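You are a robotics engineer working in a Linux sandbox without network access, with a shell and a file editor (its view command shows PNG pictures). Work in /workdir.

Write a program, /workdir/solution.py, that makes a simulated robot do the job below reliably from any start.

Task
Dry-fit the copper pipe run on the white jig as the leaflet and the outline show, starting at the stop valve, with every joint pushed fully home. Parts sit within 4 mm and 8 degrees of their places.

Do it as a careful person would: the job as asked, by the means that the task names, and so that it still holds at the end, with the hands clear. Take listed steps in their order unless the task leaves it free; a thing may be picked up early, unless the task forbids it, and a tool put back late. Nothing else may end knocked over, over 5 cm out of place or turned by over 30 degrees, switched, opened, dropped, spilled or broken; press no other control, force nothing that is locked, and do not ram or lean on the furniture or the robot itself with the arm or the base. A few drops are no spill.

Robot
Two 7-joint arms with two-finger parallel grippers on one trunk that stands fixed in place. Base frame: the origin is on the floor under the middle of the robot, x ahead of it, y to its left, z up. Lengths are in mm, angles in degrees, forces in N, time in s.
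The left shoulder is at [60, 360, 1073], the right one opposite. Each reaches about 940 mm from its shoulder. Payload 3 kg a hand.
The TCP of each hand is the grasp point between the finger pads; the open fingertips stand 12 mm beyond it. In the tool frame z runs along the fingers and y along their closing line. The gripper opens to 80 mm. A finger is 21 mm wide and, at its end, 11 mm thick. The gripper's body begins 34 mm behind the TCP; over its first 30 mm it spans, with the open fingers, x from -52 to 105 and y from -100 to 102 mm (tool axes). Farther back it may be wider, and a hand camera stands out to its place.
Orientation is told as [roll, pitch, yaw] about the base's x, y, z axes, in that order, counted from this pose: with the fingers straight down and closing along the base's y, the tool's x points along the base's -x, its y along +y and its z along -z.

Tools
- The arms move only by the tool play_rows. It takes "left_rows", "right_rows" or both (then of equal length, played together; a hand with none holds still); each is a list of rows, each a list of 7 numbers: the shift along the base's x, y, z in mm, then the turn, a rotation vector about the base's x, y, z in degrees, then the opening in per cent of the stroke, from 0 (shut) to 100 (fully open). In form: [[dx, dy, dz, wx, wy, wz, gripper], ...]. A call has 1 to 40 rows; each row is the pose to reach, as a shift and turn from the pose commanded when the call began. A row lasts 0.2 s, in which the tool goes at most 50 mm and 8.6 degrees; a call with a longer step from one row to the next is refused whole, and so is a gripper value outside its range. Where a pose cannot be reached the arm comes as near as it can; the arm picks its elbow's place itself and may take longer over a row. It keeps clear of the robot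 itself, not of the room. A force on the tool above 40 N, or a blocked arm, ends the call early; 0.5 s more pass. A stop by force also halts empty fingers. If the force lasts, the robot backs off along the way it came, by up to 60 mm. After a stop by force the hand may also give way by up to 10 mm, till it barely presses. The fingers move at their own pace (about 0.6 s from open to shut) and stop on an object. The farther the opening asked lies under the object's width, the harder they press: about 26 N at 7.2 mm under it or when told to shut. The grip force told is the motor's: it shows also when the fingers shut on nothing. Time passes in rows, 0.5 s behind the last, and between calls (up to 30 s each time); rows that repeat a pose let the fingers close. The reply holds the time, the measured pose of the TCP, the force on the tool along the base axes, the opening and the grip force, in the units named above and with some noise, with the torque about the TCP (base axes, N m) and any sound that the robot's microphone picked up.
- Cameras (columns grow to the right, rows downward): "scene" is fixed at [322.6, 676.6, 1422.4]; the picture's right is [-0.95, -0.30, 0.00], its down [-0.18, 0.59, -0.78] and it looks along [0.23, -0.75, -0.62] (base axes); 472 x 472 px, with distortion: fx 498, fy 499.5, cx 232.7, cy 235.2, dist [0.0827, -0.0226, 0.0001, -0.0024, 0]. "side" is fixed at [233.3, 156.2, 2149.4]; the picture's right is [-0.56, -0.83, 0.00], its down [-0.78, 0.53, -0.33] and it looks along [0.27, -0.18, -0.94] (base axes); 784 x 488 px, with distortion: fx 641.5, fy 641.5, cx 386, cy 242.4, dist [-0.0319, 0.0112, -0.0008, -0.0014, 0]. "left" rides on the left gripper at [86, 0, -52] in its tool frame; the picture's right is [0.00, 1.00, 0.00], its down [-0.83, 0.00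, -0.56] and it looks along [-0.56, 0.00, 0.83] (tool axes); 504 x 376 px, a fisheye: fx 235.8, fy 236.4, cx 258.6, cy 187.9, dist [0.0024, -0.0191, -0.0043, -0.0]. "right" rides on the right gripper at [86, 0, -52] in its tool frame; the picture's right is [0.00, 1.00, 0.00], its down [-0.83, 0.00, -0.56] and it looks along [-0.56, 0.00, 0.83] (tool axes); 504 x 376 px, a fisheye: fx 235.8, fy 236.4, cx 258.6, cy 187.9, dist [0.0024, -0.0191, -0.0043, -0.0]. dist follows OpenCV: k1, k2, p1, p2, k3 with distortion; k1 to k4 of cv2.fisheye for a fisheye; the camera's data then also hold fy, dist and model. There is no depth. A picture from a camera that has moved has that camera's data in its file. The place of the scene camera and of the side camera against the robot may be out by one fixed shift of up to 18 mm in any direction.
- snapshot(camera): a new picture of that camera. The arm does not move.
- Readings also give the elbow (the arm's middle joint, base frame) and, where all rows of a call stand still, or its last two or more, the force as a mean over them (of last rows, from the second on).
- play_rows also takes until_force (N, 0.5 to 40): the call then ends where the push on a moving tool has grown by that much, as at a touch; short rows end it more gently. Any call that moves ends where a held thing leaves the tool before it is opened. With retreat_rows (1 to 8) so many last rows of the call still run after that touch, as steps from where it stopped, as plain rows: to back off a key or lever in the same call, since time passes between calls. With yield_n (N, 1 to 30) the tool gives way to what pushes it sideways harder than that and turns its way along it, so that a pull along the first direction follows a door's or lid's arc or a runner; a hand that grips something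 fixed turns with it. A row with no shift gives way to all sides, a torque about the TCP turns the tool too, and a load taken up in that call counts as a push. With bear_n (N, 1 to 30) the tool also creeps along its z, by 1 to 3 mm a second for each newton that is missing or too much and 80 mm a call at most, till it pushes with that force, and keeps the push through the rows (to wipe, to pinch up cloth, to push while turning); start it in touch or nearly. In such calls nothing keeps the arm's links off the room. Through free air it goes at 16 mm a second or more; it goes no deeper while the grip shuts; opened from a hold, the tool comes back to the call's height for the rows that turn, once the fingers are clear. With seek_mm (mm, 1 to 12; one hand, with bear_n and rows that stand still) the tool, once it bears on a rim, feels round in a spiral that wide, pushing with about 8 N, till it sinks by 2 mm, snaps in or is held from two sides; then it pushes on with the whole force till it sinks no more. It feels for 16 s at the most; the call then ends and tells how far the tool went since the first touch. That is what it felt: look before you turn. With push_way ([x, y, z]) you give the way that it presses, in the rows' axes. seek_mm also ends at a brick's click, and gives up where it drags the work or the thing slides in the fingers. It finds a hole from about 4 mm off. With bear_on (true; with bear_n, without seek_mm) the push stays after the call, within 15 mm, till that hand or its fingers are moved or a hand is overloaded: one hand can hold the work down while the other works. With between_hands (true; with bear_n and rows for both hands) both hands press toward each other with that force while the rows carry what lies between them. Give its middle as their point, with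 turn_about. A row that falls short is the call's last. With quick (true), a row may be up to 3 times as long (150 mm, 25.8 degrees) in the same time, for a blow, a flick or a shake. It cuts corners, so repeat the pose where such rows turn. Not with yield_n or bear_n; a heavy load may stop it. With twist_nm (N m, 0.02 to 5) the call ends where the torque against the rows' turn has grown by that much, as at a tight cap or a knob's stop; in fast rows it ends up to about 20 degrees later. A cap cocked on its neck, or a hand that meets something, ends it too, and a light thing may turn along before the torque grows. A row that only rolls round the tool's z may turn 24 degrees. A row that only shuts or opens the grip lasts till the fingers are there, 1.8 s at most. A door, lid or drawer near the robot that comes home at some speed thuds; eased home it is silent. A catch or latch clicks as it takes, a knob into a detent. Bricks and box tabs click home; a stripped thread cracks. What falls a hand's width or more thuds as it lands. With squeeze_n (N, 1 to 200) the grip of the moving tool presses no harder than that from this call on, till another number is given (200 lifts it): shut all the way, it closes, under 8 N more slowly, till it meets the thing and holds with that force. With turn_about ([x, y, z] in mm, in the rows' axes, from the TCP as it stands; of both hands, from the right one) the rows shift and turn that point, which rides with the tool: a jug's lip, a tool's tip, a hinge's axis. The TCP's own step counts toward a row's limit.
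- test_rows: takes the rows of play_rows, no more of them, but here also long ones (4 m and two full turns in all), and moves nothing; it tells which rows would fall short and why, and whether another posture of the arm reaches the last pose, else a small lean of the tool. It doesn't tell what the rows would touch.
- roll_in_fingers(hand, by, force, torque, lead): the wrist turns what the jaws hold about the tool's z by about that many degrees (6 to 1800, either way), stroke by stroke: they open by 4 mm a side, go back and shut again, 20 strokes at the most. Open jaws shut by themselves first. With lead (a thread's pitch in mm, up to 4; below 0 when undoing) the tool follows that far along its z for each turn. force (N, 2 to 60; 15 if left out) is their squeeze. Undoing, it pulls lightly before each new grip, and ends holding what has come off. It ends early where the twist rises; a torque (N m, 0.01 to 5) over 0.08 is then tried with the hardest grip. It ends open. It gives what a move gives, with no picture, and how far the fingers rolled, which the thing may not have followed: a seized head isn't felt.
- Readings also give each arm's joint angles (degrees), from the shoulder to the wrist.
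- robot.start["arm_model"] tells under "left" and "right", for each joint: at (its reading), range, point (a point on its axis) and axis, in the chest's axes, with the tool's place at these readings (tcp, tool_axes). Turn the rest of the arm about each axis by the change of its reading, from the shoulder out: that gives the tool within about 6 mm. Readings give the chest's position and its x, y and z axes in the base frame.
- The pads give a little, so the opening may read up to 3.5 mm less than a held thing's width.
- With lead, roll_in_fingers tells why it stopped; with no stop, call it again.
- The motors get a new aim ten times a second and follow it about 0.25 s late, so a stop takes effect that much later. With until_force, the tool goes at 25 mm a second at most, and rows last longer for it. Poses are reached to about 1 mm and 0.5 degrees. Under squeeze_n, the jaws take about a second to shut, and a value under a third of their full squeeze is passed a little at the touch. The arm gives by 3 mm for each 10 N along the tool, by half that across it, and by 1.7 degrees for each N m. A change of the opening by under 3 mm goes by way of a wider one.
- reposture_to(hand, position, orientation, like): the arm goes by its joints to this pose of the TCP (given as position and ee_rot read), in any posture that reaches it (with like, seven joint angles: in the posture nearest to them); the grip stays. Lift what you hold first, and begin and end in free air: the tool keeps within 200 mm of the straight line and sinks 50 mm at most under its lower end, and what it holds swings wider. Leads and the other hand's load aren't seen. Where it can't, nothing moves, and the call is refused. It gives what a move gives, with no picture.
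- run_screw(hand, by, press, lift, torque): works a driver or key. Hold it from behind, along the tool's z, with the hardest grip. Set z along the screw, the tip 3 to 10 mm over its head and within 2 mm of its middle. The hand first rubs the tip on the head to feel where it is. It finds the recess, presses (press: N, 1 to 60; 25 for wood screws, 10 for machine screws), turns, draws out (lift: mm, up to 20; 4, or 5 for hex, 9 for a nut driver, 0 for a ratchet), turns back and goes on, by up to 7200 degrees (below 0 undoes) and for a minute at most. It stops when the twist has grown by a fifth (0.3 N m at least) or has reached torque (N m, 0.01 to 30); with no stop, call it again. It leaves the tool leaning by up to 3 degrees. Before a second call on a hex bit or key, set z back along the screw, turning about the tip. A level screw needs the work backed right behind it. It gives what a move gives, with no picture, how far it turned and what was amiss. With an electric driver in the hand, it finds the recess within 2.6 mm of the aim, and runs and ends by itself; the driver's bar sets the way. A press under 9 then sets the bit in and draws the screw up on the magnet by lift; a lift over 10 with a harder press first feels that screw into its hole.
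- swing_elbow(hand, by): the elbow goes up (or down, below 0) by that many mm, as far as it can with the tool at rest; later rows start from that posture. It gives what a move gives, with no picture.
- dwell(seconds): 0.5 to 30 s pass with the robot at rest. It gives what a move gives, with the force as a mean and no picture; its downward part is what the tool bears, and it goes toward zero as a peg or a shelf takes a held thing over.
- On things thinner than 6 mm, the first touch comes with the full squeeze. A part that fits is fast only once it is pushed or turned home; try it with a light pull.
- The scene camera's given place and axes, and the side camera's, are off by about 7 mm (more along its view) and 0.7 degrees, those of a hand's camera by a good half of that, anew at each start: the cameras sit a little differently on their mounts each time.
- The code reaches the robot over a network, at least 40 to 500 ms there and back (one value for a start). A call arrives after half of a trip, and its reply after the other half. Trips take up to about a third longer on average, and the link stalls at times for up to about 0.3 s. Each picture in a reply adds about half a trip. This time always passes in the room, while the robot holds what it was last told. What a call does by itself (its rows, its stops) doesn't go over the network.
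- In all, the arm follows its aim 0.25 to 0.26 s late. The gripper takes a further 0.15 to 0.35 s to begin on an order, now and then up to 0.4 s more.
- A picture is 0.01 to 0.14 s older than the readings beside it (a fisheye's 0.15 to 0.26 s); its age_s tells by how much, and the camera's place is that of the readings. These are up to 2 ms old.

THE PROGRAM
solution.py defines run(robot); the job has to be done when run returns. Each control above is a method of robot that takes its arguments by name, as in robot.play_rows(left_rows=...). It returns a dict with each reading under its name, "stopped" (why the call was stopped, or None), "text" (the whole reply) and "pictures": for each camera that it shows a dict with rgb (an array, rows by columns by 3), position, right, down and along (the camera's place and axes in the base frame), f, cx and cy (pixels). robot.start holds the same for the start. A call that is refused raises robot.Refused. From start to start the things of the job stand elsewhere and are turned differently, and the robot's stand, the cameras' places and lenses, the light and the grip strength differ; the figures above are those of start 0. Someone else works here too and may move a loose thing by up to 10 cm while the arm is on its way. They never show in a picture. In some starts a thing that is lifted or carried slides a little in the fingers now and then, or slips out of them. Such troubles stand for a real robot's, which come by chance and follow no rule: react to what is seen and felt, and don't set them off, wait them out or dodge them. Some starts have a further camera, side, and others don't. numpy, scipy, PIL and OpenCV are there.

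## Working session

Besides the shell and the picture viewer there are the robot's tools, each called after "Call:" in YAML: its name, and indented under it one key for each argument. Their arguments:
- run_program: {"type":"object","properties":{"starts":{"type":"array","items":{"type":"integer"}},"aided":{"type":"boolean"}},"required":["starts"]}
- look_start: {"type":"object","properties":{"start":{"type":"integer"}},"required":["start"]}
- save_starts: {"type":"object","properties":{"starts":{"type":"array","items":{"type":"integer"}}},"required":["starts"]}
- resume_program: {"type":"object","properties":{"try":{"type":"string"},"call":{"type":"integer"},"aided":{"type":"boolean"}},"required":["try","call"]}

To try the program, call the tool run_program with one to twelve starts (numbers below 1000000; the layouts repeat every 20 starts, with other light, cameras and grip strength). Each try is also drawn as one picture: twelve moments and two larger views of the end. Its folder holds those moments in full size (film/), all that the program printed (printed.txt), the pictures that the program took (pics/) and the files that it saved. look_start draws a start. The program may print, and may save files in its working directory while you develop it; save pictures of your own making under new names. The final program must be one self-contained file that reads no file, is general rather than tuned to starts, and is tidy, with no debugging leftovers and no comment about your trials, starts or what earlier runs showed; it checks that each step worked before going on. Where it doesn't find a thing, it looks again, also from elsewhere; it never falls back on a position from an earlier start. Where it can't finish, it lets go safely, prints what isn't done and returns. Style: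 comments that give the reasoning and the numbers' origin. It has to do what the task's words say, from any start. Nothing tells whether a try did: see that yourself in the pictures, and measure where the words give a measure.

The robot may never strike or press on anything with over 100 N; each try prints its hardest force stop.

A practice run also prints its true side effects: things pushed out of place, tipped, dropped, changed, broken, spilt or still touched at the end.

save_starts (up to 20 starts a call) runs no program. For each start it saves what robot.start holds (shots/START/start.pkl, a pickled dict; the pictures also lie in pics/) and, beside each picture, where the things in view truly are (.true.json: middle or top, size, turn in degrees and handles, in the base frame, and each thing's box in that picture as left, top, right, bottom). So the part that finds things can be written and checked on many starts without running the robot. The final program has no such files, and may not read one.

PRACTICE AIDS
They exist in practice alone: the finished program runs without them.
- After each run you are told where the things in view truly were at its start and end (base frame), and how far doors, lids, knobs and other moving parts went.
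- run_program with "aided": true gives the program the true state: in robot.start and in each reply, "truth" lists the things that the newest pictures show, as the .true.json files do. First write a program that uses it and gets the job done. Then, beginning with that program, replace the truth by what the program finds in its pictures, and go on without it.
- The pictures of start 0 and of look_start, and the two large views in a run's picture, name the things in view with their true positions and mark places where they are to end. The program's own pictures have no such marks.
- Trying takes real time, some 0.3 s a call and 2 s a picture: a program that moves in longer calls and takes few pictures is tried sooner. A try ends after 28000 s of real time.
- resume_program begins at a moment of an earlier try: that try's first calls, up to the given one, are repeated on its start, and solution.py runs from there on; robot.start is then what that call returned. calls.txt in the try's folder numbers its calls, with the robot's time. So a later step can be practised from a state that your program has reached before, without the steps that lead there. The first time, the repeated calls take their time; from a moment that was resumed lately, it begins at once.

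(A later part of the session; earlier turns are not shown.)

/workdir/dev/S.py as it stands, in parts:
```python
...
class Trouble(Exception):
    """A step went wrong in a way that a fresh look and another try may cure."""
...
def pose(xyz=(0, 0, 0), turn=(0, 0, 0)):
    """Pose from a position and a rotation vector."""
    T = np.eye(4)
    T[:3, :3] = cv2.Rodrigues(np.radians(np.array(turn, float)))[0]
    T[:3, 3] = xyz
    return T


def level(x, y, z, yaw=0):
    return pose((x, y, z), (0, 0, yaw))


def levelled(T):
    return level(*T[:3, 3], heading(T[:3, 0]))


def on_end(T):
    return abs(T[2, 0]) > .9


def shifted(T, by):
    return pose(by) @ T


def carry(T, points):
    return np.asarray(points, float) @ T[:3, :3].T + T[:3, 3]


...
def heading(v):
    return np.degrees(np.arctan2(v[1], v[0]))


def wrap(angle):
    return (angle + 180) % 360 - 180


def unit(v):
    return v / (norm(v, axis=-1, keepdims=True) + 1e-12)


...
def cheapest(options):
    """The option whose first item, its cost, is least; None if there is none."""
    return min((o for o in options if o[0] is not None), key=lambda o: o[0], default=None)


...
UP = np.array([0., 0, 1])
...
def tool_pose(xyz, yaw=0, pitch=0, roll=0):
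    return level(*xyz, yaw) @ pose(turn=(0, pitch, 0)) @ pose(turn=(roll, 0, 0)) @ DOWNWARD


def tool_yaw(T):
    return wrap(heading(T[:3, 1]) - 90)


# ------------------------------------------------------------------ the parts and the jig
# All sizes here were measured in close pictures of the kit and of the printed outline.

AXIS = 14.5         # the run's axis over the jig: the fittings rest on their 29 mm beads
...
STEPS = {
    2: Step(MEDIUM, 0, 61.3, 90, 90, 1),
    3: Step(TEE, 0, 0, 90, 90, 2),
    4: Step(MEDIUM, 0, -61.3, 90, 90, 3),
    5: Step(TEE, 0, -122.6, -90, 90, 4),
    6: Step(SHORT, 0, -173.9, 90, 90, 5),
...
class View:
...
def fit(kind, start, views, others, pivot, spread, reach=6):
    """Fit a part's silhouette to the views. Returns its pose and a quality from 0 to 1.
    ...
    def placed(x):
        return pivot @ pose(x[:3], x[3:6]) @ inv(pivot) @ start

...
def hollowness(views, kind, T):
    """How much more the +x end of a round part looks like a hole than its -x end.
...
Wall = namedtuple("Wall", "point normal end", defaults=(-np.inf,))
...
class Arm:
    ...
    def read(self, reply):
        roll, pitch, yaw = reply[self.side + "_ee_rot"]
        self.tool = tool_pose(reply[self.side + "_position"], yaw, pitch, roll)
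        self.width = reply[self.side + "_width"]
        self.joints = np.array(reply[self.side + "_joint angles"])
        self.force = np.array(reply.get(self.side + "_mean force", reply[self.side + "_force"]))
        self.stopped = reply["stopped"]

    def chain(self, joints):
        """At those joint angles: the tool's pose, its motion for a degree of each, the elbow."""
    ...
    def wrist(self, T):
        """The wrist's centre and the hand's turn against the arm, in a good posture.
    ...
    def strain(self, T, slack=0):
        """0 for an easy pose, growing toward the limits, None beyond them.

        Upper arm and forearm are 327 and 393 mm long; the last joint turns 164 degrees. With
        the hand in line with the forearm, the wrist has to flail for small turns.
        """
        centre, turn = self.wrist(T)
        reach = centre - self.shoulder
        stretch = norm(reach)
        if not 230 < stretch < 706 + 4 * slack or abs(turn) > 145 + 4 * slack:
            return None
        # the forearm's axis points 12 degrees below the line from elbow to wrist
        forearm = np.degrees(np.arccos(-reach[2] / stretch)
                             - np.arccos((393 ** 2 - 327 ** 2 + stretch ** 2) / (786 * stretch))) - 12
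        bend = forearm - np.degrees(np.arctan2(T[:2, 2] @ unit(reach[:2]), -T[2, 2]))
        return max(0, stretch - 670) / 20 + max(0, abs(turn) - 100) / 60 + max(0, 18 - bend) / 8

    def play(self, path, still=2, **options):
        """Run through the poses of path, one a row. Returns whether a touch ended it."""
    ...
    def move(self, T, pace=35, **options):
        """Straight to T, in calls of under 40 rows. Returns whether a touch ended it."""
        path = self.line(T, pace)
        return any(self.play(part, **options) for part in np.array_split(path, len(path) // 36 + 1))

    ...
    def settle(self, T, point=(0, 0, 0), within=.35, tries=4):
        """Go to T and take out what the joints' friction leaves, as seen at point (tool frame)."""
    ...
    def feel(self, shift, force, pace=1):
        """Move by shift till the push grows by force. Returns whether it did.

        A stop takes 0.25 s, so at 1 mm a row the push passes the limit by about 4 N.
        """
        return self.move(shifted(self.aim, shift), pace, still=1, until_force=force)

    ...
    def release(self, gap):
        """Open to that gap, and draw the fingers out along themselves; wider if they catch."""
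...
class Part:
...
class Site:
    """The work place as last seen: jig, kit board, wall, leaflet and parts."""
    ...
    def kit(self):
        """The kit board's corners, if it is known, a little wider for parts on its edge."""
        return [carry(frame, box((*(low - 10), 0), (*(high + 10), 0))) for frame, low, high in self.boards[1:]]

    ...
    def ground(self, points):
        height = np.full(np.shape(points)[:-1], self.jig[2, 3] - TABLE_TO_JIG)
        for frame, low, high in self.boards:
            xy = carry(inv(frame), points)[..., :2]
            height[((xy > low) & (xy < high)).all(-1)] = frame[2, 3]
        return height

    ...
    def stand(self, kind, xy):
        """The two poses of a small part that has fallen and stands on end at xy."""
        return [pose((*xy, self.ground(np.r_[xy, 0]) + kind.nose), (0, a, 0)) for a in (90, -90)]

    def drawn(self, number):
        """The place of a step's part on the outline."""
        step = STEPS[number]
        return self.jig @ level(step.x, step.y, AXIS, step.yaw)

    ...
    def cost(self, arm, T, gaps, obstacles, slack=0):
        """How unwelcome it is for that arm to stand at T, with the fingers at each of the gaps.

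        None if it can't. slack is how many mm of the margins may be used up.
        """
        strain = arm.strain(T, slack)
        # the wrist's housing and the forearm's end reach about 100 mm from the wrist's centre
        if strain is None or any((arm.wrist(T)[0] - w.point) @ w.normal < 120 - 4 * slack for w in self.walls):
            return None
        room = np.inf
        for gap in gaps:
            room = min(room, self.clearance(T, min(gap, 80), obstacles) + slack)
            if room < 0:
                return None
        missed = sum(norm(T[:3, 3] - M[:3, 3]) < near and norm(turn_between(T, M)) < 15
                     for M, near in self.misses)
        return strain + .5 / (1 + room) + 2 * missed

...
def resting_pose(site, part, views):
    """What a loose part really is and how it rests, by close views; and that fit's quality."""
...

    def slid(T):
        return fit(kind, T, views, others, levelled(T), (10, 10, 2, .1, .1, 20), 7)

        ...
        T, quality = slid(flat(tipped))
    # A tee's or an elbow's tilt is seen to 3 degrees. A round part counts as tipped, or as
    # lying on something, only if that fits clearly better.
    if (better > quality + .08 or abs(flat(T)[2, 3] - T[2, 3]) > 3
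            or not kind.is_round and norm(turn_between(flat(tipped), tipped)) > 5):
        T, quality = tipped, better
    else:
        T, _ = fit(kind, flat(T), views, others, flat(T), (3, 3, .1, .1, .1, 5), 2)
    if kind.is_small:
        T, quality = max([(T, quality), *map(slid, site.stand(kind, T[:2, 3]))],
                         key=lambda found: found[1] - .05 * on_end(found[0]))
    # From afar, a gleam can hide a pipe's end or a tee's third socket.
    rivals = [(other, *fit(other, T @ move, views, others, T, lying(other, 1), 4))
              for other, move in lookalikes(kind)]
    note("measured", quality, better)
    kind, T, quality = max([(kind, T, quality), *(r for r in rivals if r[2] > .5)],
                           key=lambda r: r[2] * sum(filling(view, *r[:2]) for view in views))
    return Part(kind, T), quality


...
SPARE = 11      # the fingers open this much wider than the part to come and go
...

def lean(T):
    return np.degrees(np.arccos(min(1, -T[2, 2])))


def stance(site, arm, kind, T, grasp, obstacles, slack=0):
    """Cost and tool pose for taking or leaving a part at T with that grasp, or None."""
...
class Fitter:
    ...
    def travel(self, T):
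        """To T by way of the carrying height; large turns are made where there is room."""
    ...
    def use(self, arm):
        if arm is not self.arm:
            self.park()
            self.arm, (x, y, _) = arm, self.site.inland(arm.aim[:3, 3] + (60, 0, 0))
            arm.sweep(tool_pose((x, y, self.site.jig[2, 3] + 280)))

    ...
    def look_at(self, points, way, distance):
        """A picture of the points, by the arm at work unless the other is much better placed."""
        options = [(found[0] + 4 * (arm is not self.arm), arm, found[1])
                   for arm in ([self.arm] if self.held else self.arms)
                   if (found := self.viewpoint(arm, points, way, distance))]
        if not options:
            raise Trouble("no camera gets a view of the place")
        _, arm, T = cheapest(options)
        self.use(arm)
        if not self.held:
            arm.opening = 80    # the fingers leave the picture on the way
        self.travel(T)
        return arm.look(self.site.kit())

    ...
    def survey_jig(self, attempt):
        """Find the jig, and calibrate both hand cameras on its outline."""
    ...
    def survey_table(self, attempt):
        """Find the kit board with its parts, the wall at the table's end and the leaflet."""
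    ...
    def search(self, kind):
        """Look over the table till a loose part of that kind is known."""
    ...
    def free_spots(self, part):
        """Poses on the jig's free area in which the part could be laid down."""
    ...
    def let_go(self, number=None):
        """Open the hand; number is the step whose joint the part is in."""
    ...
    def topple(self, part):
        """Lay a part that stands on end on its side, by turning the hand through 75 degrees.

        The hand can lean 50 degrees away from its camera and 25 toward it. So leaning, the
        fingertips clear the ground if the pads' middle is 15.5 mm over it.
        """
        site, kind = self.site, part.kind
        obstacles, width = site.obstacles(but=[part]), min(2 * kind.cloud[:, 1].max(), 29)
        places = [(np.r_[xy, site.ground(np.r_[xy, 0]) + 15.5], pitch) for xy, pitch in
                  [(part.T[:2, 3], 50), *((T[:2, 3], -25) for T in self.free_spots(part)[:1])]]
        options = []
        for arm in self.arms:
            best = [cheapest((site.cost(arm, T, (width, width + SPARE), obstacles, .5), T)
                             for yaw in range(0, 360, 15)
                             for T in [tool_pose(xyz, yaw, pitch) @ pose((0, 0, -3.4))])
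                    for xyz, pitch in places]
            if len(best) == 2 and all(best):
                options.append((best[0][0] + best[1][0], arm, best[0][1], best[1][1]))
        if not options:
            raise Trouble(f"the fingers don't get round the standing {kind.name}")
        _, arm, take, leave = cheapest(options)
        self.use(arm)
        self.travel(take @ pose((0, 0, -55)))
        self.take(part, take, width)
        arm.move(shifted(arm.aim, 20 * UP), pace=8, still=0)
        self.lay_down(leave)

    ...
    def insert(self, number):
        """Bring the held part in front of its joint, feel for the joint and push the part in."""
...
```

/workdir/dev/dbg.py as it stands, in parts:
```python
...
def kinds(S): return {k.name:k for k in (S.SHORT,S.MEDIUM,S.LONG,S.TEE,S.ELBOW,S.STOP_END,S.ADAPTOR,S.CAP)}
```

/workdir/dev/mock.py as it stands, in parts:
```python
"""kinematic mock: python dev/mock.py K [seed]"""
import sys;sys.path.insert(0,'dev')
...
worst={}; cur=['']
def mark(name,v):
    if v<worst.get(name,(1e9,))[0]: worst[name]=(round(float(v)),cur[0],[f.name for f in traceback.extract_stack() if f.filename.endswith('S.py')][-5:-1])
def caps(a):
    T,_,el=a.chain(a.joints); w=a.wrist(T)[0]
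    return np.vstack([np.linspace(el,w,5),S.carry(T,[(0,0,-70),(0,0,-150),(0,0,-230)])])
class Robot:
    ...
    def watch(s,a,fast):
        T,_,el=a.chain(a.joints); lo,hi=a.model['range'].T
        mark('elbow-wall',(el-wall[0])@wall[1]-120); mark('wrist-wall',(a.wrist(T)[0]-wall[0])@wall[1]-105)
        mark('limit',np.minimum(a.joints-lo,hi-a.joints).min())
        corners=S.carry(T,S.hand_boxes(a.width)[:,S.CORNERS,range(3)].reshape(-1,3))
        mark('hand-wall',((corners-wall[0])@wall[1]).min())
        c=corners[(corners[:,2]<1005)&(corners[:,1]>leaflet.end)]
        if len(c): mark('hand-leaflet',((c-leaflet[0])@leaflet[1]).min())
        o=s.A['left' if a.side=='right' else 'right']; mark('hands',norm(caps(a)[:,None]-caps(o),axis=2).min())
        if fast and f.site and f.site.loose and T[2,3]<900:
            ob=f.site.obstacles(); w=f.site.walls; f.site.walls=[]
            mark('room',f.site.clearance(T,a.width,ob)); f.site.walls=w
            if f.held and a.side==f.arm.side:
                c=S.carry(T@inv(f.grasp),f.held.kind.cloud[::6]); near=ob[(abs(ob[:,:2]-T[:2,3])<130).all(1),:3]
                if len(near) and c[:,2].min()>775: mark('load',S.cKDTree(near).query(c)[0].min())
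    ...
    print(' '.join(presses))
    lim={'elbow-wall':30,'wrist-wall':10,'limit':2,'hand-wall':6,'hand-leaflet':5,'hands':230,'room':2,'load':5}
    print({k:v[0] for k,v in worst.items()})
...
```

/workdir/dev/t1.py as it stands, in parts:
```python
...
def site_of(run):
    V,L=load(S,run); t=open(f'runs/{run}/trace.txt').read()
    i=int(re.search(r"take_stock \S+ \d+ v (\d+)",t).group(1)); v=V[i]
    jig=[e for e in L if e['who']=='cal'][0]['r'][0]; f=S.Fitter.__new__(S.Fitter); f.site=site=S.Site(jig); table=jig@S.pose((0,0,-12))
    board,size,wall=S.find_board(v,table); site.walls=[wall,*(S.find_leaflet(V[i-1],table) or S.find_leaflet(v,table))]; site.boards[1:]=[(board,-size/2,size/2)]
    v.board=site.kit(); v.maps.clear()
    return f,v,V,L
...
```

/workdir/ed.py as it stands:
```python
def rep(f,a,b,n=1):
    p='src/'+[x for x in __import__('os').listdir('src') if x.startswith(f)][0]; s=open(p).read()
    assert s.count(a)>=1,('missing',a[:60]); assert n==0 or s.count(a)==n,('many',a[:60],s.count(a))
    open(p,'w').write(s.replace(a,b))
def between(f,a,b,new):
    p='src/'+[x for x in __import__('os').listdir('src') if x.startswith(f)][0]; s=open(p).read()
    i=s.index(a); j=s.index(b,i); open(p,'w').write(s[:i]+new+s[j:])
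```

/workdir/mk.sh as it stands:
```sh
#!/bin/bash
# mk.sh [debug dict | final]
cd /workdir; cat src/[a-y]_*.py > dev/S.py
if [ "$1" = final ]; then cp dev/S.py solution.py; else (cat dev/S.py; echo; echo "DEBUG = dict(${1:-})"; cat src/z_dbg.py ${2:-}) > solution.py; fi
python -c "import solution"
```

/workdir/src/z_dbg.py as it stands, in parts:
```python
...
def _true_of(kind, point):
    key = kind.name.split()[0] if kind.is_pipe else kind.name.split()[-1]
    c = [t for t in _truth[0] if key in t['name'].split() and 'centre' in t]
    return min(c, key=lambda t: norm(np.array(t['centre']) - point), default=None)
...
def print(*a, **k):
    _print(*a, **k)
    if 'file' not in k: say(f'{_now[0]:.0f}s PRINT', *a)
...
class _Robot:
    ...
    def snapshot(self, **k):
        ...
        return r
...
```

```bash
cd /workdir && python - <<'EOF'
import sys; sys.path.insert(0,'dev')
from t1 import *
f,v,V,L=site_of('031_start11')
for i in range(152,186):
    e=L[i]
    if e['who'] in('slid','free','resting_pose'):
        T=e['T']; print(i,e['who'],e['views'],np.round(T[:3,3],1),round(S.heading(T[:3,0])),round(-np.degrees(np.arcsin(T[2,0]))),round(e['q'],2))
EOF
sed -n 1,60p dev/dbg.py; ls dev; grep -n -B3 -A3 "1110" runs/031_start11/calls.txt; grep -n "leant" runs/*/trace.txt | cut -c1-150
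```

```text
154 slid [63, 64] [ 467.8 -452.3  768.5] -1 -8 0.59
155 slid [63, 64] [ 469.3 -453.6  768.8] 63 -8 0.37
156 slid [63, 64] [ 471.9 -452.6  771.2] 87 -8 0.46
157 slid [63, 64] [ 469.6 -452.5  767.6] -177 -8 0.72
158 slid [63, 64] [ 469.5 -452.5  767.8] -177 -8 0.72
159 slid [63, 64] [ 470.3 -453.8  768.2] -127 -8 0.5
160 slid [63, 64] [ 471.9 -452.5  771.3] -83 -8 0.42
161 slid [63, 64] [ 467.9 -452.   768.5] -10 -8 0.56
162 free [63, 64] [ 469.7 -452.7  768. ] -175 7 0.73
163 free [63, 64] [ 469.6 -452.7  768. ] -174 7 0.72
164 slid [63, 64] [ 469.8 -452.7  768. ] -175 3 0.72
165 resting_pose [63, 64] [ 469.7 -452.7  768.8] -175 3 0.72
166 slid [63, 64] [ 468.4 -452.2  769.6] 69 90 0.8
167 slid [63, 64] [ 468.6 -452.5  765.4] 176 -90 0.75
172 slid [67, 68] [ 469.7 -452.4  768.6] -177 -8 0.71
173 slid [67, 68] [ 470.8 -453.7  768.8] -121 -8 0.4
174 slid [67, 68] [ 472.2 -453.   771.4] -89 -8 0.49
175 slid [67, 68] [ 468.2 -451.4  768.6] -16 -8 0.49
176 slid [67, 68] [ 467.6 -452.5  769.5] 6 -8 0.55
177 slid [67, 68] [ 467.7 -452.8  768.2] 23 -8 0.57
178 slid [67, 68] [ 472.1 -452.3  771.2] 86 -8 0.49
179 slid [67, 68] [ 470.  -452.4  768.9] -179 -8 0.64
180 free [67, 68] [ 469.9 -452.5  768.2] -177 6 0.76
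181 free [67, 68] [ 469.9 -452.5  768.1] -177 7 0.74
182 slid [67, 68] [ 470.  -452.5  768.3] -176 3 0.76
183 resting_pose [67, 68] [ 469.9 -452.5  768.9] -176 3 0.78
184 slid [67, 68] [ 468.5 -452.4  769.8] 80 90 0.63
185 slid [67, 68] [ 468.7 -452.6  765.3] 162 -90 0.74
import numpy as np, cv2
from PIL import Image
def overlay(S,view,kind,T,others=(),size=300,extra=True):
    pts,uv,n=S.outline(view,[S.carry(T,p) for p in kind.pieces],others)
    al=view.project(S.carry(T,kind.cloud)); lo,hi=al.min(0),al.max(0); c=(lo+hi)/2; h=max(hi-lo)/2*1.15+8; k=size/2/h
    M=np.array([[k,0,size/2-k*c[0]],[0,k,size/2-k*c[1]]])
    im=cv2.warpAffine(np.ascontiguousarray(view.data['rgb']),M,(size,size),flags=cv2.INTER_CUBIC)
    for p in uv@M[:,:2].T+M[:,2]: cv2.circle(im,(int(p[0]*16),int(p[1]*16)),10,(0,255,255),-1,cv2.LINE_AA,4)
    if not extra: return im
    m=cv2.warpAffine(view.share(kind.colour),M,(size,size))
    return np.vstack([im,np.repeat((m*255).astype(np.uint8)[...,None],3,2)])
def sheet(ims,n,path='v/a.png'):
    ims=list(ims)+[np.zeros_like(ims[0])]*(-len(ims)%n)
    Image.fromarray(np.vstack([np.hstack(ims[i:i+n]) for i in range(0,len(ims),n)])).save(path)
def show(S,T):
    from scipy.spatial.transform import Rotation
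    return np.r_[T[:3,3],Rotation.from_matrix(T[:3,:3]).as_euler('xyz',degrees=True)].round(2).tolist()
import pickle,glob
def load(S,n):
    d=sorted(glob.glob(f'runs/{n}*'))[-1]; V,L=pickle.load(open(d+'/log.pkl','rb'))
    class Lazy(dict):
        def __missing__(s,i): s[i]=S.View(*V[i][0],**V[i][1]); return s[i]
    return Lazy(),L
def kinds(S): return {k.name:k for k in (S.SHORT,S.MEDIUM,S.LONG,S.TEE,S.ELBOW,S.STOP_END,S.ADAPTOR,S.CAP)}
S.py
b1.py
b2.py
ba0.py
ba1.py
base0.py
cal1.py
cal2.py
cal3.py
cal4.py
cal5.py
cal6.py
cam0.py
ctx.py
dbg.py
e2.py
e3.py
e4.py
e5.py
e6.py
h1.py
h2.py
h3.py
h4.py
k1.py
lay.pkl
lay.py
m1.py
m2.py
m3.py
m4.py
m5.py
m6.py
m7.py
m8.py
m9.py
mall.sh
mock.py
outl.pkl
ov1.py
p1.py
sf.py
st.py
t1.py
t2.py
t3.py
t4.py
t5.py
t6.py
t7.py
w1.py
x0.pkl
x1.py
x2.py
639-639 1104.4 s reposture_to
640-640 1106.3 s play_rows
641-641 1108.2 s play_rows
642:642 1110.5 s play_rows
643-643 1113.3 s play_rows
644-644 1116.1 s play_rows
645-645 1118.0 s play_rows
--
1107-1107 1955.3 s reposture_to
1108-1108 1960.5 s play_rows
1109-1109 1961.9 s reposture_to
1110:1110 1963.2 s reposture_to
1111-1111 1964.6 s play_rows
1112-1112 1967.3 s play_rows
1113-1113 1970.9 s play_rows
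runs/016_start19/trace.txt:11:   !! 234.20 {'the right forearm leant on something, up to 59 N': ''}
runs/016_start19/trace.txt:16:   !! 256.90 {'the right forearm leant on something, up to 72 N': ''}
runs/016_start19/trace.txt:21:   !! 280.40 {'the right forearm leant on something, up to 135 N': ''}
runs/016_start19/trace.txt:26:   !! 303.20 {'the right forearm leant on something, up to 39 N': ''}
runs/016_start19/trace.txt:31:   !! 326.10 {'the right forearm leant on something, up to 30 N': ''}
runs/016_start19/trace.txt:36:   !! 351.70 {'the right forearm leant on something, up to 69 N': ''}
runs/016_start19/trace.txt:41:   !! 374.40 {'the right forearm leant on something, up to 57 N': ''}
runs/016_start19/trace.txt:43:   !! 377.80 {'the right forearm leant on something, up to 17 N': ''}
runs/016_start19/trace.txt:47:   !! 396.80 {'the right forearm leant on something, up to 35 N': ''}
runs/016_start19/trace.txt:50:   !! 398.30 {'the right forearm leant on something, up to 17 N': ''}
runs/016_start19/trace.txt:51:   !! 399.50 {'the right forearm leant on something, up to 57 N': ''}
runs/016_start4/trace.txt:209:   !! 1676.20 {'the right forearm leant on something, up to 53 N': ''}
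runs/021_start0/trace.txt:6:   !! 89.80 {'the right forearm leant on something, up to 31 N': ''}
runs/021_start0/trace.txt:8:   !! 91.40 {'the right forearm leant on something, up to 10 N': ''}
runs/021_start19/trace.txt:147:   !! 1116.80 {'the right forearm leant on something, up to 24 N': ''}
runs/021_start19/trace.txt:149:   !! 1118.80 {'the right forearm leant on something, up to 13 N': ''}
runs/021_start19/trace.txt:165:   !! 1237.50 {'the right forearm leant on something, up to 15 N': ''}
runs/021_start19/trace.txt:167:   !! 1239.80 {'the right forearm leant on something, up to 16 N': ''}
runs/021_start19/trace.txt:207:   !! 1534.80 {'the right forearm leant on something, up to 36 N': ''}
runs/021_start19/trace.txt:209:   !! 1538.00 {'the right forearm leant on something, up to 10 N': ''}
runs/031_start11/trace.txt:107:   !! 1110.50 {'the right forearm leant on something, up to 41 N': ''}
```

```bash
cd /workdir && cp solution.py /tmp/sol_keep.py && cat dev/x1.py | head -30; cat > solution.py <<'EOF'
def run(robot):
    s = robot.start
    print({k: s[k] for k in s if k.startswith('right')}, 'arm_model' in s)
    r = robot.snapshot(camera='scene')
EOF
grep -nE "insert \[.\] 16|pressed" runs/031_start13/trace.txt | head -12 | cut -c1-60; grep -E " 24[3-9][0-9]\.[0-9] s" runs/031_start13/calls.txt | tr '\n' ';'; head -3 runs/031_start13/trace.txt | cut -c1-250; grep survey_table runs/031_start13/trace.txt
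```

```text
def _run(self):
    self.survey_jig(0); self.survey_table(0); site = self.site; arm = self.arms[0]
    spots = iter([(-90, -60), (-90, -170), (60, -200), (60, -40)])
    for kind, number in ((CAP, 16), (STOP_END, 9), (ADAPTOR, 15)):
      for k, side in enumerate((0, 180)):
        try:
            part = min((p for p in site.loose if p.kind is kind), key=lambda p: norm(p.middle() - carry(site.jig, (*RELAY, 0))))
            self.measure(part)
            if k == 0:
                a, grasp, tool, relay = self.plan(part, number); self.pick(part, number, a, grasp, tool); self.put_aside(); self.measure(part)
            width = 26 if kind is CAP else 29
            tool = tool_pose(part.middle() + (0, 0, 2), heading(part.T[:3, 0]) + side, -25) @ pose((0, 0, -3.4))
            a = min(self.arms, key=lambda a: 99 if a.strain(tool) is None else a.strain(tool) + (a is not self.arm)); self.use(a)
            self.travel(tool @ pose((0, 0, -55))); self.take(part, tool, width); a.move(shifted(a.aim, 20 * UP), pace=8)
            xyz = carry(site.jig, (*RELAY, max(kind.nose, 15) + 2))
            c, leave = cheapest((site.cost(a, T, [width], site.obstacles()), T) for yaw in range(0, 360, 15) for T in [tool_pose(xyz, yaw, 52) @ pose((0, 0, -3.4))])
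            self.lay_down(leave); site.loose.remove(part)
            self.look_over(self.focus)
            part = min((p for p in site.loose if p.kind is kind), key=lambda p: norm(p.middle() - xyz)); say('STOCK', part.T)
            self.measure(part); say('FITS', [(round(float(e['q']), 2), on_end(e['T'])) for e in LOG[-6:]])
            if on_end(part.T):
                self.topple(part); self.look_over(self.focus)
                part = min((p for p in site.loose if p.kind is kind), key=lambda p: norm(p.middle() - xyz)); say('STOCK2', part.T)
            if k == 1:
                self.measure(part); a, grasp, tool, relay = self.plan(part, number); self.pick(part, number, a, grasp, tool)
                self.lay_down(shifted(site.jig, site.jig[:3, :3] @ np.r_[next(spots), kind.rest]) @ pose(turn=(0, 0, tool_yaw(a.aim) - tool_yaw(self.grasp))) @ self.grasp)
        except Trouble as e: print(kind.name, e); self.put_aside()
Fitter.run = _run
165:   pressed 5 0 -1.55 -1.00 right [539.1 -111.7 770.8 0.0
166:   pressed 11 90 0.55 -0.10 right [664.2 -134.0 770.8 0.
175:   pressed 5 0 -0.25 -0.50 right [539.1 -111.7 770.8 0.0
176:   pressed 11 90 -0.15 -0.50 right [664.2 -134.0 774.8 0
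202:   pressed 11 90 0.16 -0.60 right [664.2 -134.0 770.8 0.
203:   pressed 7 90 4.53 -8.50 right [561.8 -236.7 770.8 0.0
204:   pressed 7 180 0.03 0.00 right [584.2 -214.2 770.8 0.0
250:2443s insert [1] 16
252:   pressed 7 90 -0.39 -2.30 left [561.1 -236.2 770.7 8.0
253:   pressed 13 -90 2.65 -14.90 left [663.9 33.6 770.8 0.0
254:   pressed 11 90 -0.56 -6.90 left [663.5 -133.4 770.7 8.
255:   pressed 9 0 3.26 -1.10 left [416.2 10.7 770.8 0.0 0.0
1545 2430.2 s play_rows;1546 2433.3 s play_rows;1547 2436.6 s play_rows;1548 2437.8 s play_rows;1549 2439.5 s play_rows;1550 2440.5 s play_rows;1551 2443.4 s play_rows;1552 2445.2 s play_rows;1553 2447.1 s play_rows;1554 2448.3 s dwell;1555 2448.5 s snapshot;1556 2452.7 s play_rows;1557 2454.2 s reposture_to;1558 2456.1 s play_rows;1559 2457.4 s play_rows;1560 2458.7 s play_rows;1561 2460.0 s play_rows;1562 2463.1 s play_rows;1563 2466.6 s play_rows;1564 2467.5 s play_rows;1565 2470.3 s play_rows;1566 2471.3 s play_rows;1567 2473.2 s play_rows;1568 2475.6 s play_rows;1569 2477.2 s play_rows;1570 2478.5 s play_rows;1571 2479.8 s play_rows;1572 2482.9 s play_rows;1573 2486.2 s play_rows;1574 2487.7 s play_rows;1575 2489.2 s play_rows;1576 2490.1 s play_rows;1577 2492.9 s play_rows;1578 2494.1 s play_rows;1579 2495.6 s play_rows;1580 2497.3 s play_rows;1581 2499.3 s play_rows;cal [556.0 8.0 752.0 0.0 0.0 0.0] [0, 0, 0, 0, 0, 0, 0, 0, 0, 1, 1, 1, 1, 1, 1, 1, 1, 1]
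187s survey_jig [9] [561.3 11.0 751.3 0.0 0.0 0.1] [-1.9 3.9 -1.3 -0.1 0.7 -0.1] [1.06, 1.0, 0.9] [-2.4 2.3 2.8 0.1 -0.1 -0.4] [1.03, 1.0, 0.93]
230s take_stock [4] 14 v 23 shor(626,-506,-2) medi(628,-456,-2) long(624,-556,-2) shor(623,-606,178) shor(630,-356,-1) elbo(508,-424,-91) long(629,-406,-1) elbo(439,-443,94) tee(511,-329,-91) thre(431,-581,175) tee(431,-359,24) stop(510,-583,90) stop
230s survey_table [5] [0.0 -696.5 -12.0] [-0.01, 1.0, 0.0] -inf [202.0 0.0 -12.0] [-0.94, 0.06, 0.34] -497.66 [-22.5 -495.7 2.0 0.0 0.0 88.4] [137.3 152.9]
```

Call:
resume_program:
  try: "031_start11"
  call: 642

```text
start 11: the program ran to its end; ended at 1098 s after 1 calls; force stops 0; side effects: none; picture: runs/032_start11/film.png
truly, at the start (base frame, mm): medium copper pipe middle [578.0, -379.0, 765.0], turned -86.0 degrees; beaded copper tee middle [469.0, -289.0, 769.0], turned 4.0 degrees; medium copper pipe middle [569.0, -230.0, 765.0], turned -86.0 degrees; beaded copper tee middle [377.0, -273.0, 769.0], turned -86.0 degrees; short copper pipe middle [587.0, -529.0, 765.0], turned -86.0 degrees; beaded copper elbow middle [466.0, -367.0, 769.0], turned -86.0 degrees; long copper pipe middle [584.0, -479.0, 765.0], turned -86.0 degrees; copper stop end middle [470.0, -452.0, 769.0], turned -86.0 degrees; short copper pipe middle [572.0, -279.0, 765.0], turned -86.0 degrees; beaded copper elbow middle [405.0, -384.0, 768.0], turned 112.0 degrees; long copper pipe middle [575.0, -329.0, 765.0], turned -86.0 degrees; copper stop end middle [474.0, -518.0, 769.0], turned -86.0 degrees; short copper pipe middle [581.0, -429.0, 765.0], turned -86.0 degrees; brass tap adaptor middle [396.0, -457.0, 768.0], turned -86.0 degrees; thread cap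 middle [394.0, -523.0, 767.0], turned -86.0 degrees; copper kit board middle [490.0, -385.0, 750.0], turned -86.0 degrees
truly, at the end (base frame, mm): medium copper pipe middle [513.0, 50.0, 766.0], turned -1.0 degrees; beaded copper tee middle [521.0, -12.0, 767.0], turned -90.0 degrees; medium copper pipe middle [512.0, 172.0, 766.0], turned 1.0 degrees; beaded copper tee middle [504.0, 111.0, 767.0], turned 91.0 degrees; short copper pipe middle [587.0, -529.0, 765.0], turned -86.0 degrees; beaded copper elbow middle [504.0, -107.0, 766.0], turned 89.0 degrees; long copper pipe middle [584.0, -479.0, 765.0], turned -86.0 degrees; copper stop end middle [470.0, -452.0, 769.0], turned -86.0 degrees; short copper pipe middle [513.0, -63.0, 766.0], turned -180.0 degrees; beaded copper elbow middle [405.0, -384.0, 768.0], turned 112.0 degrees; long copper pipe middle [421.0, 112.0, 766.0], turned 91.0 degrees; copper stop end middle [474.0, -518.0, 769.0], turned -86.0 degrees; short copper pipe middle [581.0, -429.0, 765.0], turned -86.0 degrees; brass tap adaptor middle [396.0, -457.0, 768.0], turned -86.0 degrees; thread cap middle [394.0, -523.0, 767.0], turned -86.0 degrees; copper kit board middle [490.0, -385.0, 750.0], turned -86.0 degrees
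{'right_position': [425.6, -460.9, 813.2], 'right_ee_rot': [-0.5, 48.0, -165.2], 'right_force': [-0.5, 0.3, 0.1], 'right_mean force': [-0.68, -3.08, -1.96], 'right_ft_torque': [0.0, 0.0, 0.0], 'right_width': 79.8, 'right_finger_force': 0.1, 'right_joint angles': [42.8, 16.9, -60.4, 161.5, 133.7, 49.6, 23.9], 'right_elbow': [207.1, -326.3, 1363.8], "right joints allow a turn about the tool's z of": [100.0, -280.0]} True
```

```bash
cd /workdir && cp /tmp/sol_keep.py solution.py && python - <<'EOF'
s=open('dev/mock.py').read()
s=s.replace("def caps(a):\n    T,_,el=a.chain(a.joints); w=a.wrist(T)[0]","""def pts(a,joints):
    m=a.model; T=a.chest; out=[]
    for p,ax,t in zip(m['point'],S.unit(m['axis']),joints-m['at']):
        out.append((S.carry(T,p),T[:3,:3]@ax)); T=T@S.pose(p,ax*t)@S.pose(-p)
    return out
def wc(a,joints):
    (p,u),(q,v)=pts(a,joints)[4:6]; return p+u*((q-p)@u)
def caps(a):
    T,_,el=a.chain(a.joints); w=wc(a,a.joints)""")
s=s.replace("mark('wrist-wall',(a.wrist(T)[0]-wall[0])@wall[1]-105)","mark('wrist-wall',(wc(a,a.joints)-wall[0])@wall[1]-105); mark('wrist-table',wc(a,a.joints)[2]-770-100)")
s=s.replace("'wrist-wall':10,","'wrist-wall':10,'wrist-table':10,")
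open('dev/mock.py','w').write(s)
EOF
cat > dev/p2.py <<'EOF'
import sys; sys.argv=['x','11']; sys.path.insert(0,'dev')
from mock import *
a=f.arms[0]; j=np.array([42.8, 16.9, -60.4, 161.5, 133.7, 49.6, 23.9]); T=a.chain(j)[0]
print(T[:3,3],wc(a,j),a.wrist(T),a.strain(T),wall.point,a.model['range'])
EOF
python dev/p2.py
```

```text
[ 426.04012072 -460.61636368  813.04357594] [ 320.41660246 -453.66809943 1011.52447436] (array([ 288.33490677, -421.93489415,  986.63509899]), np.float64(-102.95534964887398)) 7.5106636528092645 [ 512. -585.  740.] [[-164.  164.]
 [ -99.   99.]
 [-164.  164.]
 [   6.  174.]
 [-164.  164.]
 [ -33.  179.]
 [-209.  119.]]
```

```bash
cd /workdir && cat > dev/p3.py <<'EOF'
"""topple feasibility over the table"""
import sys; sys.argv=['x',sys.argv[1]]; sys.path.insert(0,'dev')
from mock import *
import mock
f.survey_jig(0); f.survey_table(0); site=f.site; site.loose=[]
S.Fitter.lay_down=lambda s,t:(s.travel(S.shifted(t,(0,0,35))),s.arm.move(t),mark('j5',90-abs(s.arm.joints[4])),s.let_go())
_take=S.Fitter.take
def take(s,*a): _take(s,*a); info[:]=[s.arm.side[0],round(S.tool_yaw(s.arm.aim)),round(s.arm.strain(s.arm.aim) or 0,1),s.arm.joints[[2,4]].round()]
S.Fitter.take=take; info=[]
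for x,y in [(-90,-113),(-170,-330),(60,-330),(-170,-480),(60,-480),(-120,-570),(60,-570),(60,-40),(-80,90)]:
    worst.clear(); p=S.Part(S.STOP_END,site.stand(S.STOP_END,S.carry(jig,(x,y,0))[:2])[0]); site.loose=[p]; f.held=None
    try: f.topple(p); print((x,y),info,{k:v[0] for k,v in worst.items() if k in('wrist-wall','wrist-table','limit','elbow-wall','j5','hand-wall')})
    except S.Trouble as e: print((x,y),e)
EOF
python - <<'EOF'
import sys; sys.path.insert(0,'/workdir')
from ed import *
rep('e_','''        return max(0, stretch - 670)''','''        if bend < -15:
            return None
        return max(0, stretch - 670)''')
EOF
./mk.sh; export OMP_NUM_THREADS=1; (python dev/p3.py 11 > /tmp/a1 2>&1 & python dev/p3.py 8 > /tmp/a2 2>&1; wait); cat /tmp/a1 /tmp/a2
```

```text
(-90, -113) ['r', 60, 0, array([-4., -6.])] {'elbow-wall': 119, 'wrist-wall': 103, 'wrist-table': 99, 'limit': 28, 'hand-wall': 97, 'j5': 58}
(-170, -330) ['r', 120, 0, array([-17., -65.])] {'elbow-wall': 153, 'wrist-wall': 243, 'wrist-table': 87, 'limit': 4, 'hand-wall': 300, 'j5': 69}
(60, -330) ['r', 120, np.float64(0.2), array([-39., -49.])] {'elbow-wall': 179, 'wrist-wall': 272, 'wrist-table': 86, 'limit': 35, 'hand-wall': 301, 'j5': 67}
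(-170, -480) ['r', 0, 0, array([-20.,   9.])] {'elbow-wall': 115, 'wrist-wall': 119, 'wrist-table': 101, 'limit': 6, 'hand-wall': 113, 'j5': 59}
(60, -480) the fingers don't get round the standing stop end
(-120, -570) ['r', 90, np.float64(1.6), array([-54.,  27.])] {'elbow-wall': 104, 'wrist-wall': 91, 'wrist-table': 44, 'limit': 7, 'hand-wall': 65, 'j5': 55}
(60, -570) ['r', 105, np.float64(2.7), array([-40., -69.])] {'elbow-wall': 120, 'wrist-wall': 91, 'wrist-table': 92, 'limit': 25, 'hand-wall': 61, 'j5': 73}
(60, -40) ['l', 75, np.float64(0.1), array([ 8., 67.])] {'elbow-wall': 113, 'wrist-wall': 127, 'wrist-table': 87, 'limit': 7, 'hand-wall': 122, 'j5': 67}
(-80, 90) ['r', 150, 0, array([-26., -34.])] {'elbow-wall': 137, 'wrist-wall': 131, 'wrist-table': 72, 'limit': 14, 'hand-wall': 122, 'j5': 63}
(-90, -113) ['r', 105, 0, array([-18., -31.])] {'elbow-wall': 187, 'wrist-wall': 153, 'wrist-table': 80, 'limit': 42, 'hand-wall': 139, 'j5': 69}
(-170, -330) ['r', 0, 0, array([-1.,  7.])] {'elbow-wall': 173, 'wrist-wall': 249, 'wrist-table': 98, 'limit': 44, 'hand-wall': 263, 'j5': 65}
(60, -330) ['r', 90, np.float64(0.9), array([-28., -21.])] {'elbow-wall': 211, 'wrist-wall': 288, 'wrist-table': 69, 'limit': 28, 'hand-wall': 299, 'j5': 65}
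(-170, -480) ['r', 0, 0, array([-25.,  13.])] {'elbow-wall': 196, 'wrist-wall': 134, 'wrist-table': 97, 'limit': 44, 'hand-wall': 113, 'j5': 68}
(60, -480) ['r', 90, 0, array([-17., -40.])] {'elbow-wall': 164, 'wrist-wall': 164, 'wrist-table': 73, 'limit': 33, 'hand-wall': 156, 'j5': 58}
(-120, -570) the fingers don't get round the standing stop end
(60, -570) the fingers don't get round the standing stop end
(60, -40) ['r', 165, np.float64(2.0), array([-38., -34.])] {'elbow-wall': 228, 'wrist-wall': 382, 'wrist-table': 40, 'limit': 28, 'hand-wall': 427, 'j5': 56}
(-80, 90) ['r', 150, 0, array([-30., -32.])] {'elbow-wall': 234, 'wrist-wall': 384, 'wrist-table': 57, 'limit': 30, 'hand-wall': 427, 'j5': 56}
```

```bash
cd /workdir && cat > dev/m10.py <<'EOF'
from m1 import *
import re
def cases2(run):
    f,v,V,L=site_of(run); ks=kinds(S)
    for line in open(f'runs/{run}/trace.txt'):
        m=re.search(r"measure \[\d+\] (thread cap|stop end|adaptor) \[(.*)\] \S+ # (\d+) true \[(.*)\] (\S+) (\d+)",line)
        if m:
            e=L[int(m.group(3))]; i=int(m.group(3))
            while L[i-1].get('views')==e['views']: i-=1
            views=[V[j] for j in e['views']]
            for w in views: w.board=f.site.kit(); w.maps.clear()
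            yield f,ks[m.group(1)],L[i]['start'],views,e['others'],int(m.group(6))
for run in sys.argv[1].split(','):
  for f,k,T0,views,others,tl in cases2(run):
    f.site.others=lambda p:others; st=S.Site.stand; f.site.stand=lambda *a:[]
    p,q=S.resting_pose(f.site,S.Part(k,T0),views); out=[]
    for z in (2,.4):
        r=[S.fit(k,T,views,others,S.levelled(T),(10,10,z,.1,.1,20),7) for T in st(f.site,k,p.T[:2,3])]
        T,qq=max(r,key=lambda r:r[1]); out.append(f"{qq-q:5.2f} z{T[2,3]-f.site.ground(T[:3,3])-k.nose:4.1f}")
    print(run[:3],run[9:],k.name[:4],'STANDS' if not 45<tl<135 else 'lies',f'{q:.2f}',*out,f'hollow {S.hollowness(views,k,p.T):.1f}')
EOF
export OMP_NUM_THREADS=1; (python dev/m10.py 028_start0,029_start7,031_start11,031_start9,029_start1 > /tmp/a1 2>&1 & python dev/m10.py 031_start13,031_start16,029_start5,029_start8,027_start18 > /tmp/a2 2>&1; wait); sort -k4,4 -k3,3 -k6,6n /tmp/a1 /tmp/a2 | awk '$4=="STANDS" || $6>-0.15'; cat /tmp/a1 /tmp/a2 | wc -l
```

```text
028 0 stop STANDS 0.78  0.08 z-0.5  0.08 z-0.4 hollow 0.1
028 0 stop STANDS 0.72  0.14 z 0.6  0.14 z 0.3 hollow 0.7
029 7 stop STANDS 0.70  0.18 z 0.3  0.17 z 0.2 hollow 1.2
028 0 thre STANDS 0.83  0.17 z 0.2  0.17 z 0.2 hollow -0.2
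028 0 thre STANDS 0.69  0.30 z 0.5  0.30 z 1.2 hollow 0.9
029 5 adap lies 0.81 -0.14 z-5.7 -0.18 z-0.6 hollow 2.2
029 7 adap lies 0.75 -0.13 z-5.8 -0.15 z-0.4 hollow 2.2
031 13 stop lies 0.79 -0.14 z 4.3 -0.13 z-0.1 hollow 2.0
028 0 stop lies 0.84 -0.13 z 3.7 -0.36 z-0.4 hollow 3.1
029 1 stop lies 0.91 -0.13 z 3.8 -0.34 z 0.7 hollow 3.7
029 7 stop lies 0.76 -0.13 z 4.6 -0.19 z-0.0 hollow 1.8
029 8 stop lies 0.89 -0.13 z 3.0 -0.41 z-0.6 hollow 4.0
031 9 stop lies 0.77 -0.11 z 3.2 -0.27 z-0.5 hollow 4.4
029 1 stop lies 0.79 -0.10 z-0.9 -0.05 z 1.1 hollow 1.9
031 13 stop lies 0.82 -0.09 z-0.5 -0.08 z-0.3 hollow 1.9
031 16 stop lies 0.77 -0.09 z-0.8 -0.23 z-0.3 hollow 1.9
031 9 stop lies 0.80 -0.08 z-1.0 -0.16 z 1.3 hollow 2.1
029 5 stop lies 0.79 -0.05 z 2.8 -0.03 z 1.3 hollow 2.6
031 16 stop lies 0.74 -0.03 z-1.0 -0.08 z 1.2 hollow 2.3
031 11 stop lies 0.73 -0.01 z 3.2 -0.04 z 1.6 hollow 2.3
031 11 stop lies 0.76 -0.01 z-1.2  0.02 z 1.6 hollow 2.2
029 5 stop lies 0.77 -0.00 z 2.9  0.00 z 1.4 hollow 2.4
031 11 stop lies 0.72  0.08 z 3.1  0.05 z 1.5 hollow 2.4
031 16 thre lies 0.86 -0.13 z 2.4 -0.10 z 0.6 hollow 2.9
72
```

```bash
cd /workdir && cat > /tmp/e6.py <<'EOF'
import sys; sys.path.insert(0,'/workdir')
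from ed import *
rep('f_','''    if kind.is_small:
        T, quality = max([(T, quality), *map(slid, site.stand(kind, T[:2, 3]))],
                         key=lambda found: found[1] - .05 * on_end(found[0]))
''','''    if kind.is_small:   # standing on end it looks much the same, but shows no mouth at its side
        doubt = .06 * max(hollowness(views, kind, T), .5)
        T, quality = max([(T, quality), *(slid(S, .5) for S in site.stand(kind, T[:2, 3]))],
                         key=lambda found: found[1] - doubt * on_end(found[0]))
''')
rep('f_','''    def slid(T):
        return fit(kind, T, views, others, levelled(T), (10, 10, 2, .1, .1, 20), 7)''','''    def slid(T, rise=2):
        return fit(kind, T, views, others, levelled(T), (10, 10, rise, .1, .1, 20), 7)''')
rep('f_','''        # the wrist's housing and the forearm's end reach about 100 mm from the wrist's centre
        if strain is None or any((arm.wrist(T)[0] - w.point) @ w.normal < 120 - 4 * slack for w in self.walls):
''','''        # The wrist's housing and the forearm's end reach about 100 mm from the wrist's centre.
        # A hand that leans far twists the forearm, which then bulges out farther.
        bulge = 120 - 4 * slack + 3 * max(0, lean(T) - 35)
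        if strain is None or any((arm.wrist(T)[0] - w.point) @ w.normal < bulge for w in self.walls):
''')
rep('g_','''def lean(T):
    return np.degrees(np.arccos(min(1, -T[2, 2])))


''','')
rep('a_','''def tool_yaw(T):
    return wrap(heading(T[:3, 1]) - 90)
''','''def tool_yaw(T):
    return wrap(heading(T[:3, 1]) - 90)


def lean(T):
    return np.degrees(np.arccos(min(1, -T[2, 2])))
''')
between('h_',"        places = [(np.r_[xy, site.ground(np.r_[xy, 0]) + 15.5], pitch)","        if not options:\n            raise Trouble(f\"the fingers don't get round the standing",'''        places = [np.r_[T[:2, 3], site.ground(T[:3, 3]) + 15.5] for T in [part.T, *self.free_spots(part)[:1]]]
        options = []
        for arm, (pitches, detour) in itertools.product(self.arms, (((50, -25), 0), ((0, 0), 20))):
            best = [cheapest((site.cost(arm, T, (width, width + SPARE), obstacles, .5), T)
                             for yaw in range(0, 360, 15)
                             for T in [tool_pose(xyz, yaw, pitch) @ pose((0, 0, -3.4))])
                    for xyz, pitch in zip(places, pitches)]
            if len(best) == 2 and all(best):
                options.append((detour + best[0][0] + best[1][0], arm, best[0][1], best[1][1]))
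''')
rep('h_','''        fingertips clear the ground if the pads' middle is 15.5 mm over it.
''','''        fingertips clear the ground if the pads' middle is 15.5 mm over it. Where there is no
        room to lean, the part is only moved to the jig's free area, still standing.
''')
rep('e_','''        the hand in line with the forearm, the wrist has to flail for small turns.
''','''        the hand in line with the forearm, the wrist has to flail for small turns; past that
        line, the forearm has to twist right round.
''')
EOF
python /tmp/e6.py; cat > dev/x3.py <<'EOF'

def _setup(self, jig, wall, leaf, arm):
    site = self.site = Site(jig)
    site.walls = [Wall(carry(jig, (0, wall, -12)), np.array([0, 1., 0])), Wall(carry(jig, (leaf, 0, -12)), np.array([-.94, .06, .34]), jig[1, 3] - 497)]
    for n, st in STEPS.items(): site.placed[n] = Part(st.kind, site.drawn(n))
    self.arm = self.arms[arm]
    self.arms[0].mount = pose((-1.9, 3.9, -1.3), (-.1, .7, -.1)); self.arms[1].mount = pose((-2.4, 2.3, 2.8), (.1, -.1, -.4))
def _true(self, ns):
    self.robot.snapshot(camera='scene'); out = []
    for n in ns:
        k = STEPS[n].kind; m = carry(level(562, 11, 752) @ level(STEPS[n].x, STEPS[n].y, AXIS, STEPS[n].yaw), k.middle); t = _true_of(k, m)
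        out.append(f"{n}:({t['centre'][0] - m[0]:.0f},{t['centre'][1] - m[1]:.0f};{(t['yaw'] + 45) % 90 - 45:.0f})" if t else f'{n}:?')
    print('   ', *out)
def _slow(self, n, toward, past, yaw, depth, side=0, fmax=10, back=12):
    site, arm = self.site, self.arm; way = (site.jig @ level(0, 0, 0, toward))[:3, 0]
    touch = tool_pose(site.drawn(n)[:3, 3] - way * (back + 10.5) + side * np.cross(UP, way), heading(way) + yaw) @ pose((0, 0, depth - 12))
    start = shifted(touch, -way * 8); arm.opening = 0
    self.travel(start @ pose((0, 0, -45))); arm.settle(start @ pose((0, 0, -30)), within=.6, tries=2); arm.feel(start[:3, 2] * 30, 7, pace=3)
    arm.play([arm.aim], still=3); rest = arm.force; out = []
    for _ in range(40):
        arm.play([shifted(arm.aim, .5 * way)], still=3); p = (arm.tool - touch)[:3, 3] @ way; f = arm.force - rest
        out.append(f'{p:.1f}:{-f @ way:.0f}' + (f'/{f[2]:.0f}' if abs(f[2]) > 1.5 else ''))
        if p > past - .2 or -f @ way > fmax: break
    print(n, toward, 'yaw', yaw, 'depth', depth, 'side', side, '|', *out[4:])
    arm.move(shifted(arm.aim, -way * 4), still=0); arm.release(0)
def _run(self):
    _setup(self, level(561.7, 11, 751.7, .05), -696, 202, int(self.arms[0].tool[2, 3] > 1200))
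    _true(self, STEPS)
    self.use(self.arms[0])
    for yaw, depth, side in ((0, 7, 0), (90, 7, 0), (0, 7, 10), (90, -2.5, 10)):
        _slow(self, 13, -90, 6, 0 if yaw else 180, 7, back=12.5); _true(self, (5, 7, 10, 11, 12, 13))
        _slow(self, 11, 90, 0, yaw, depth, side); _true(self, (5, 7, 10, 11, 12, 13))
Fitter.run = _run
EOF
./mk.sh "" dev/x3.py
```

```text
(no output)
```

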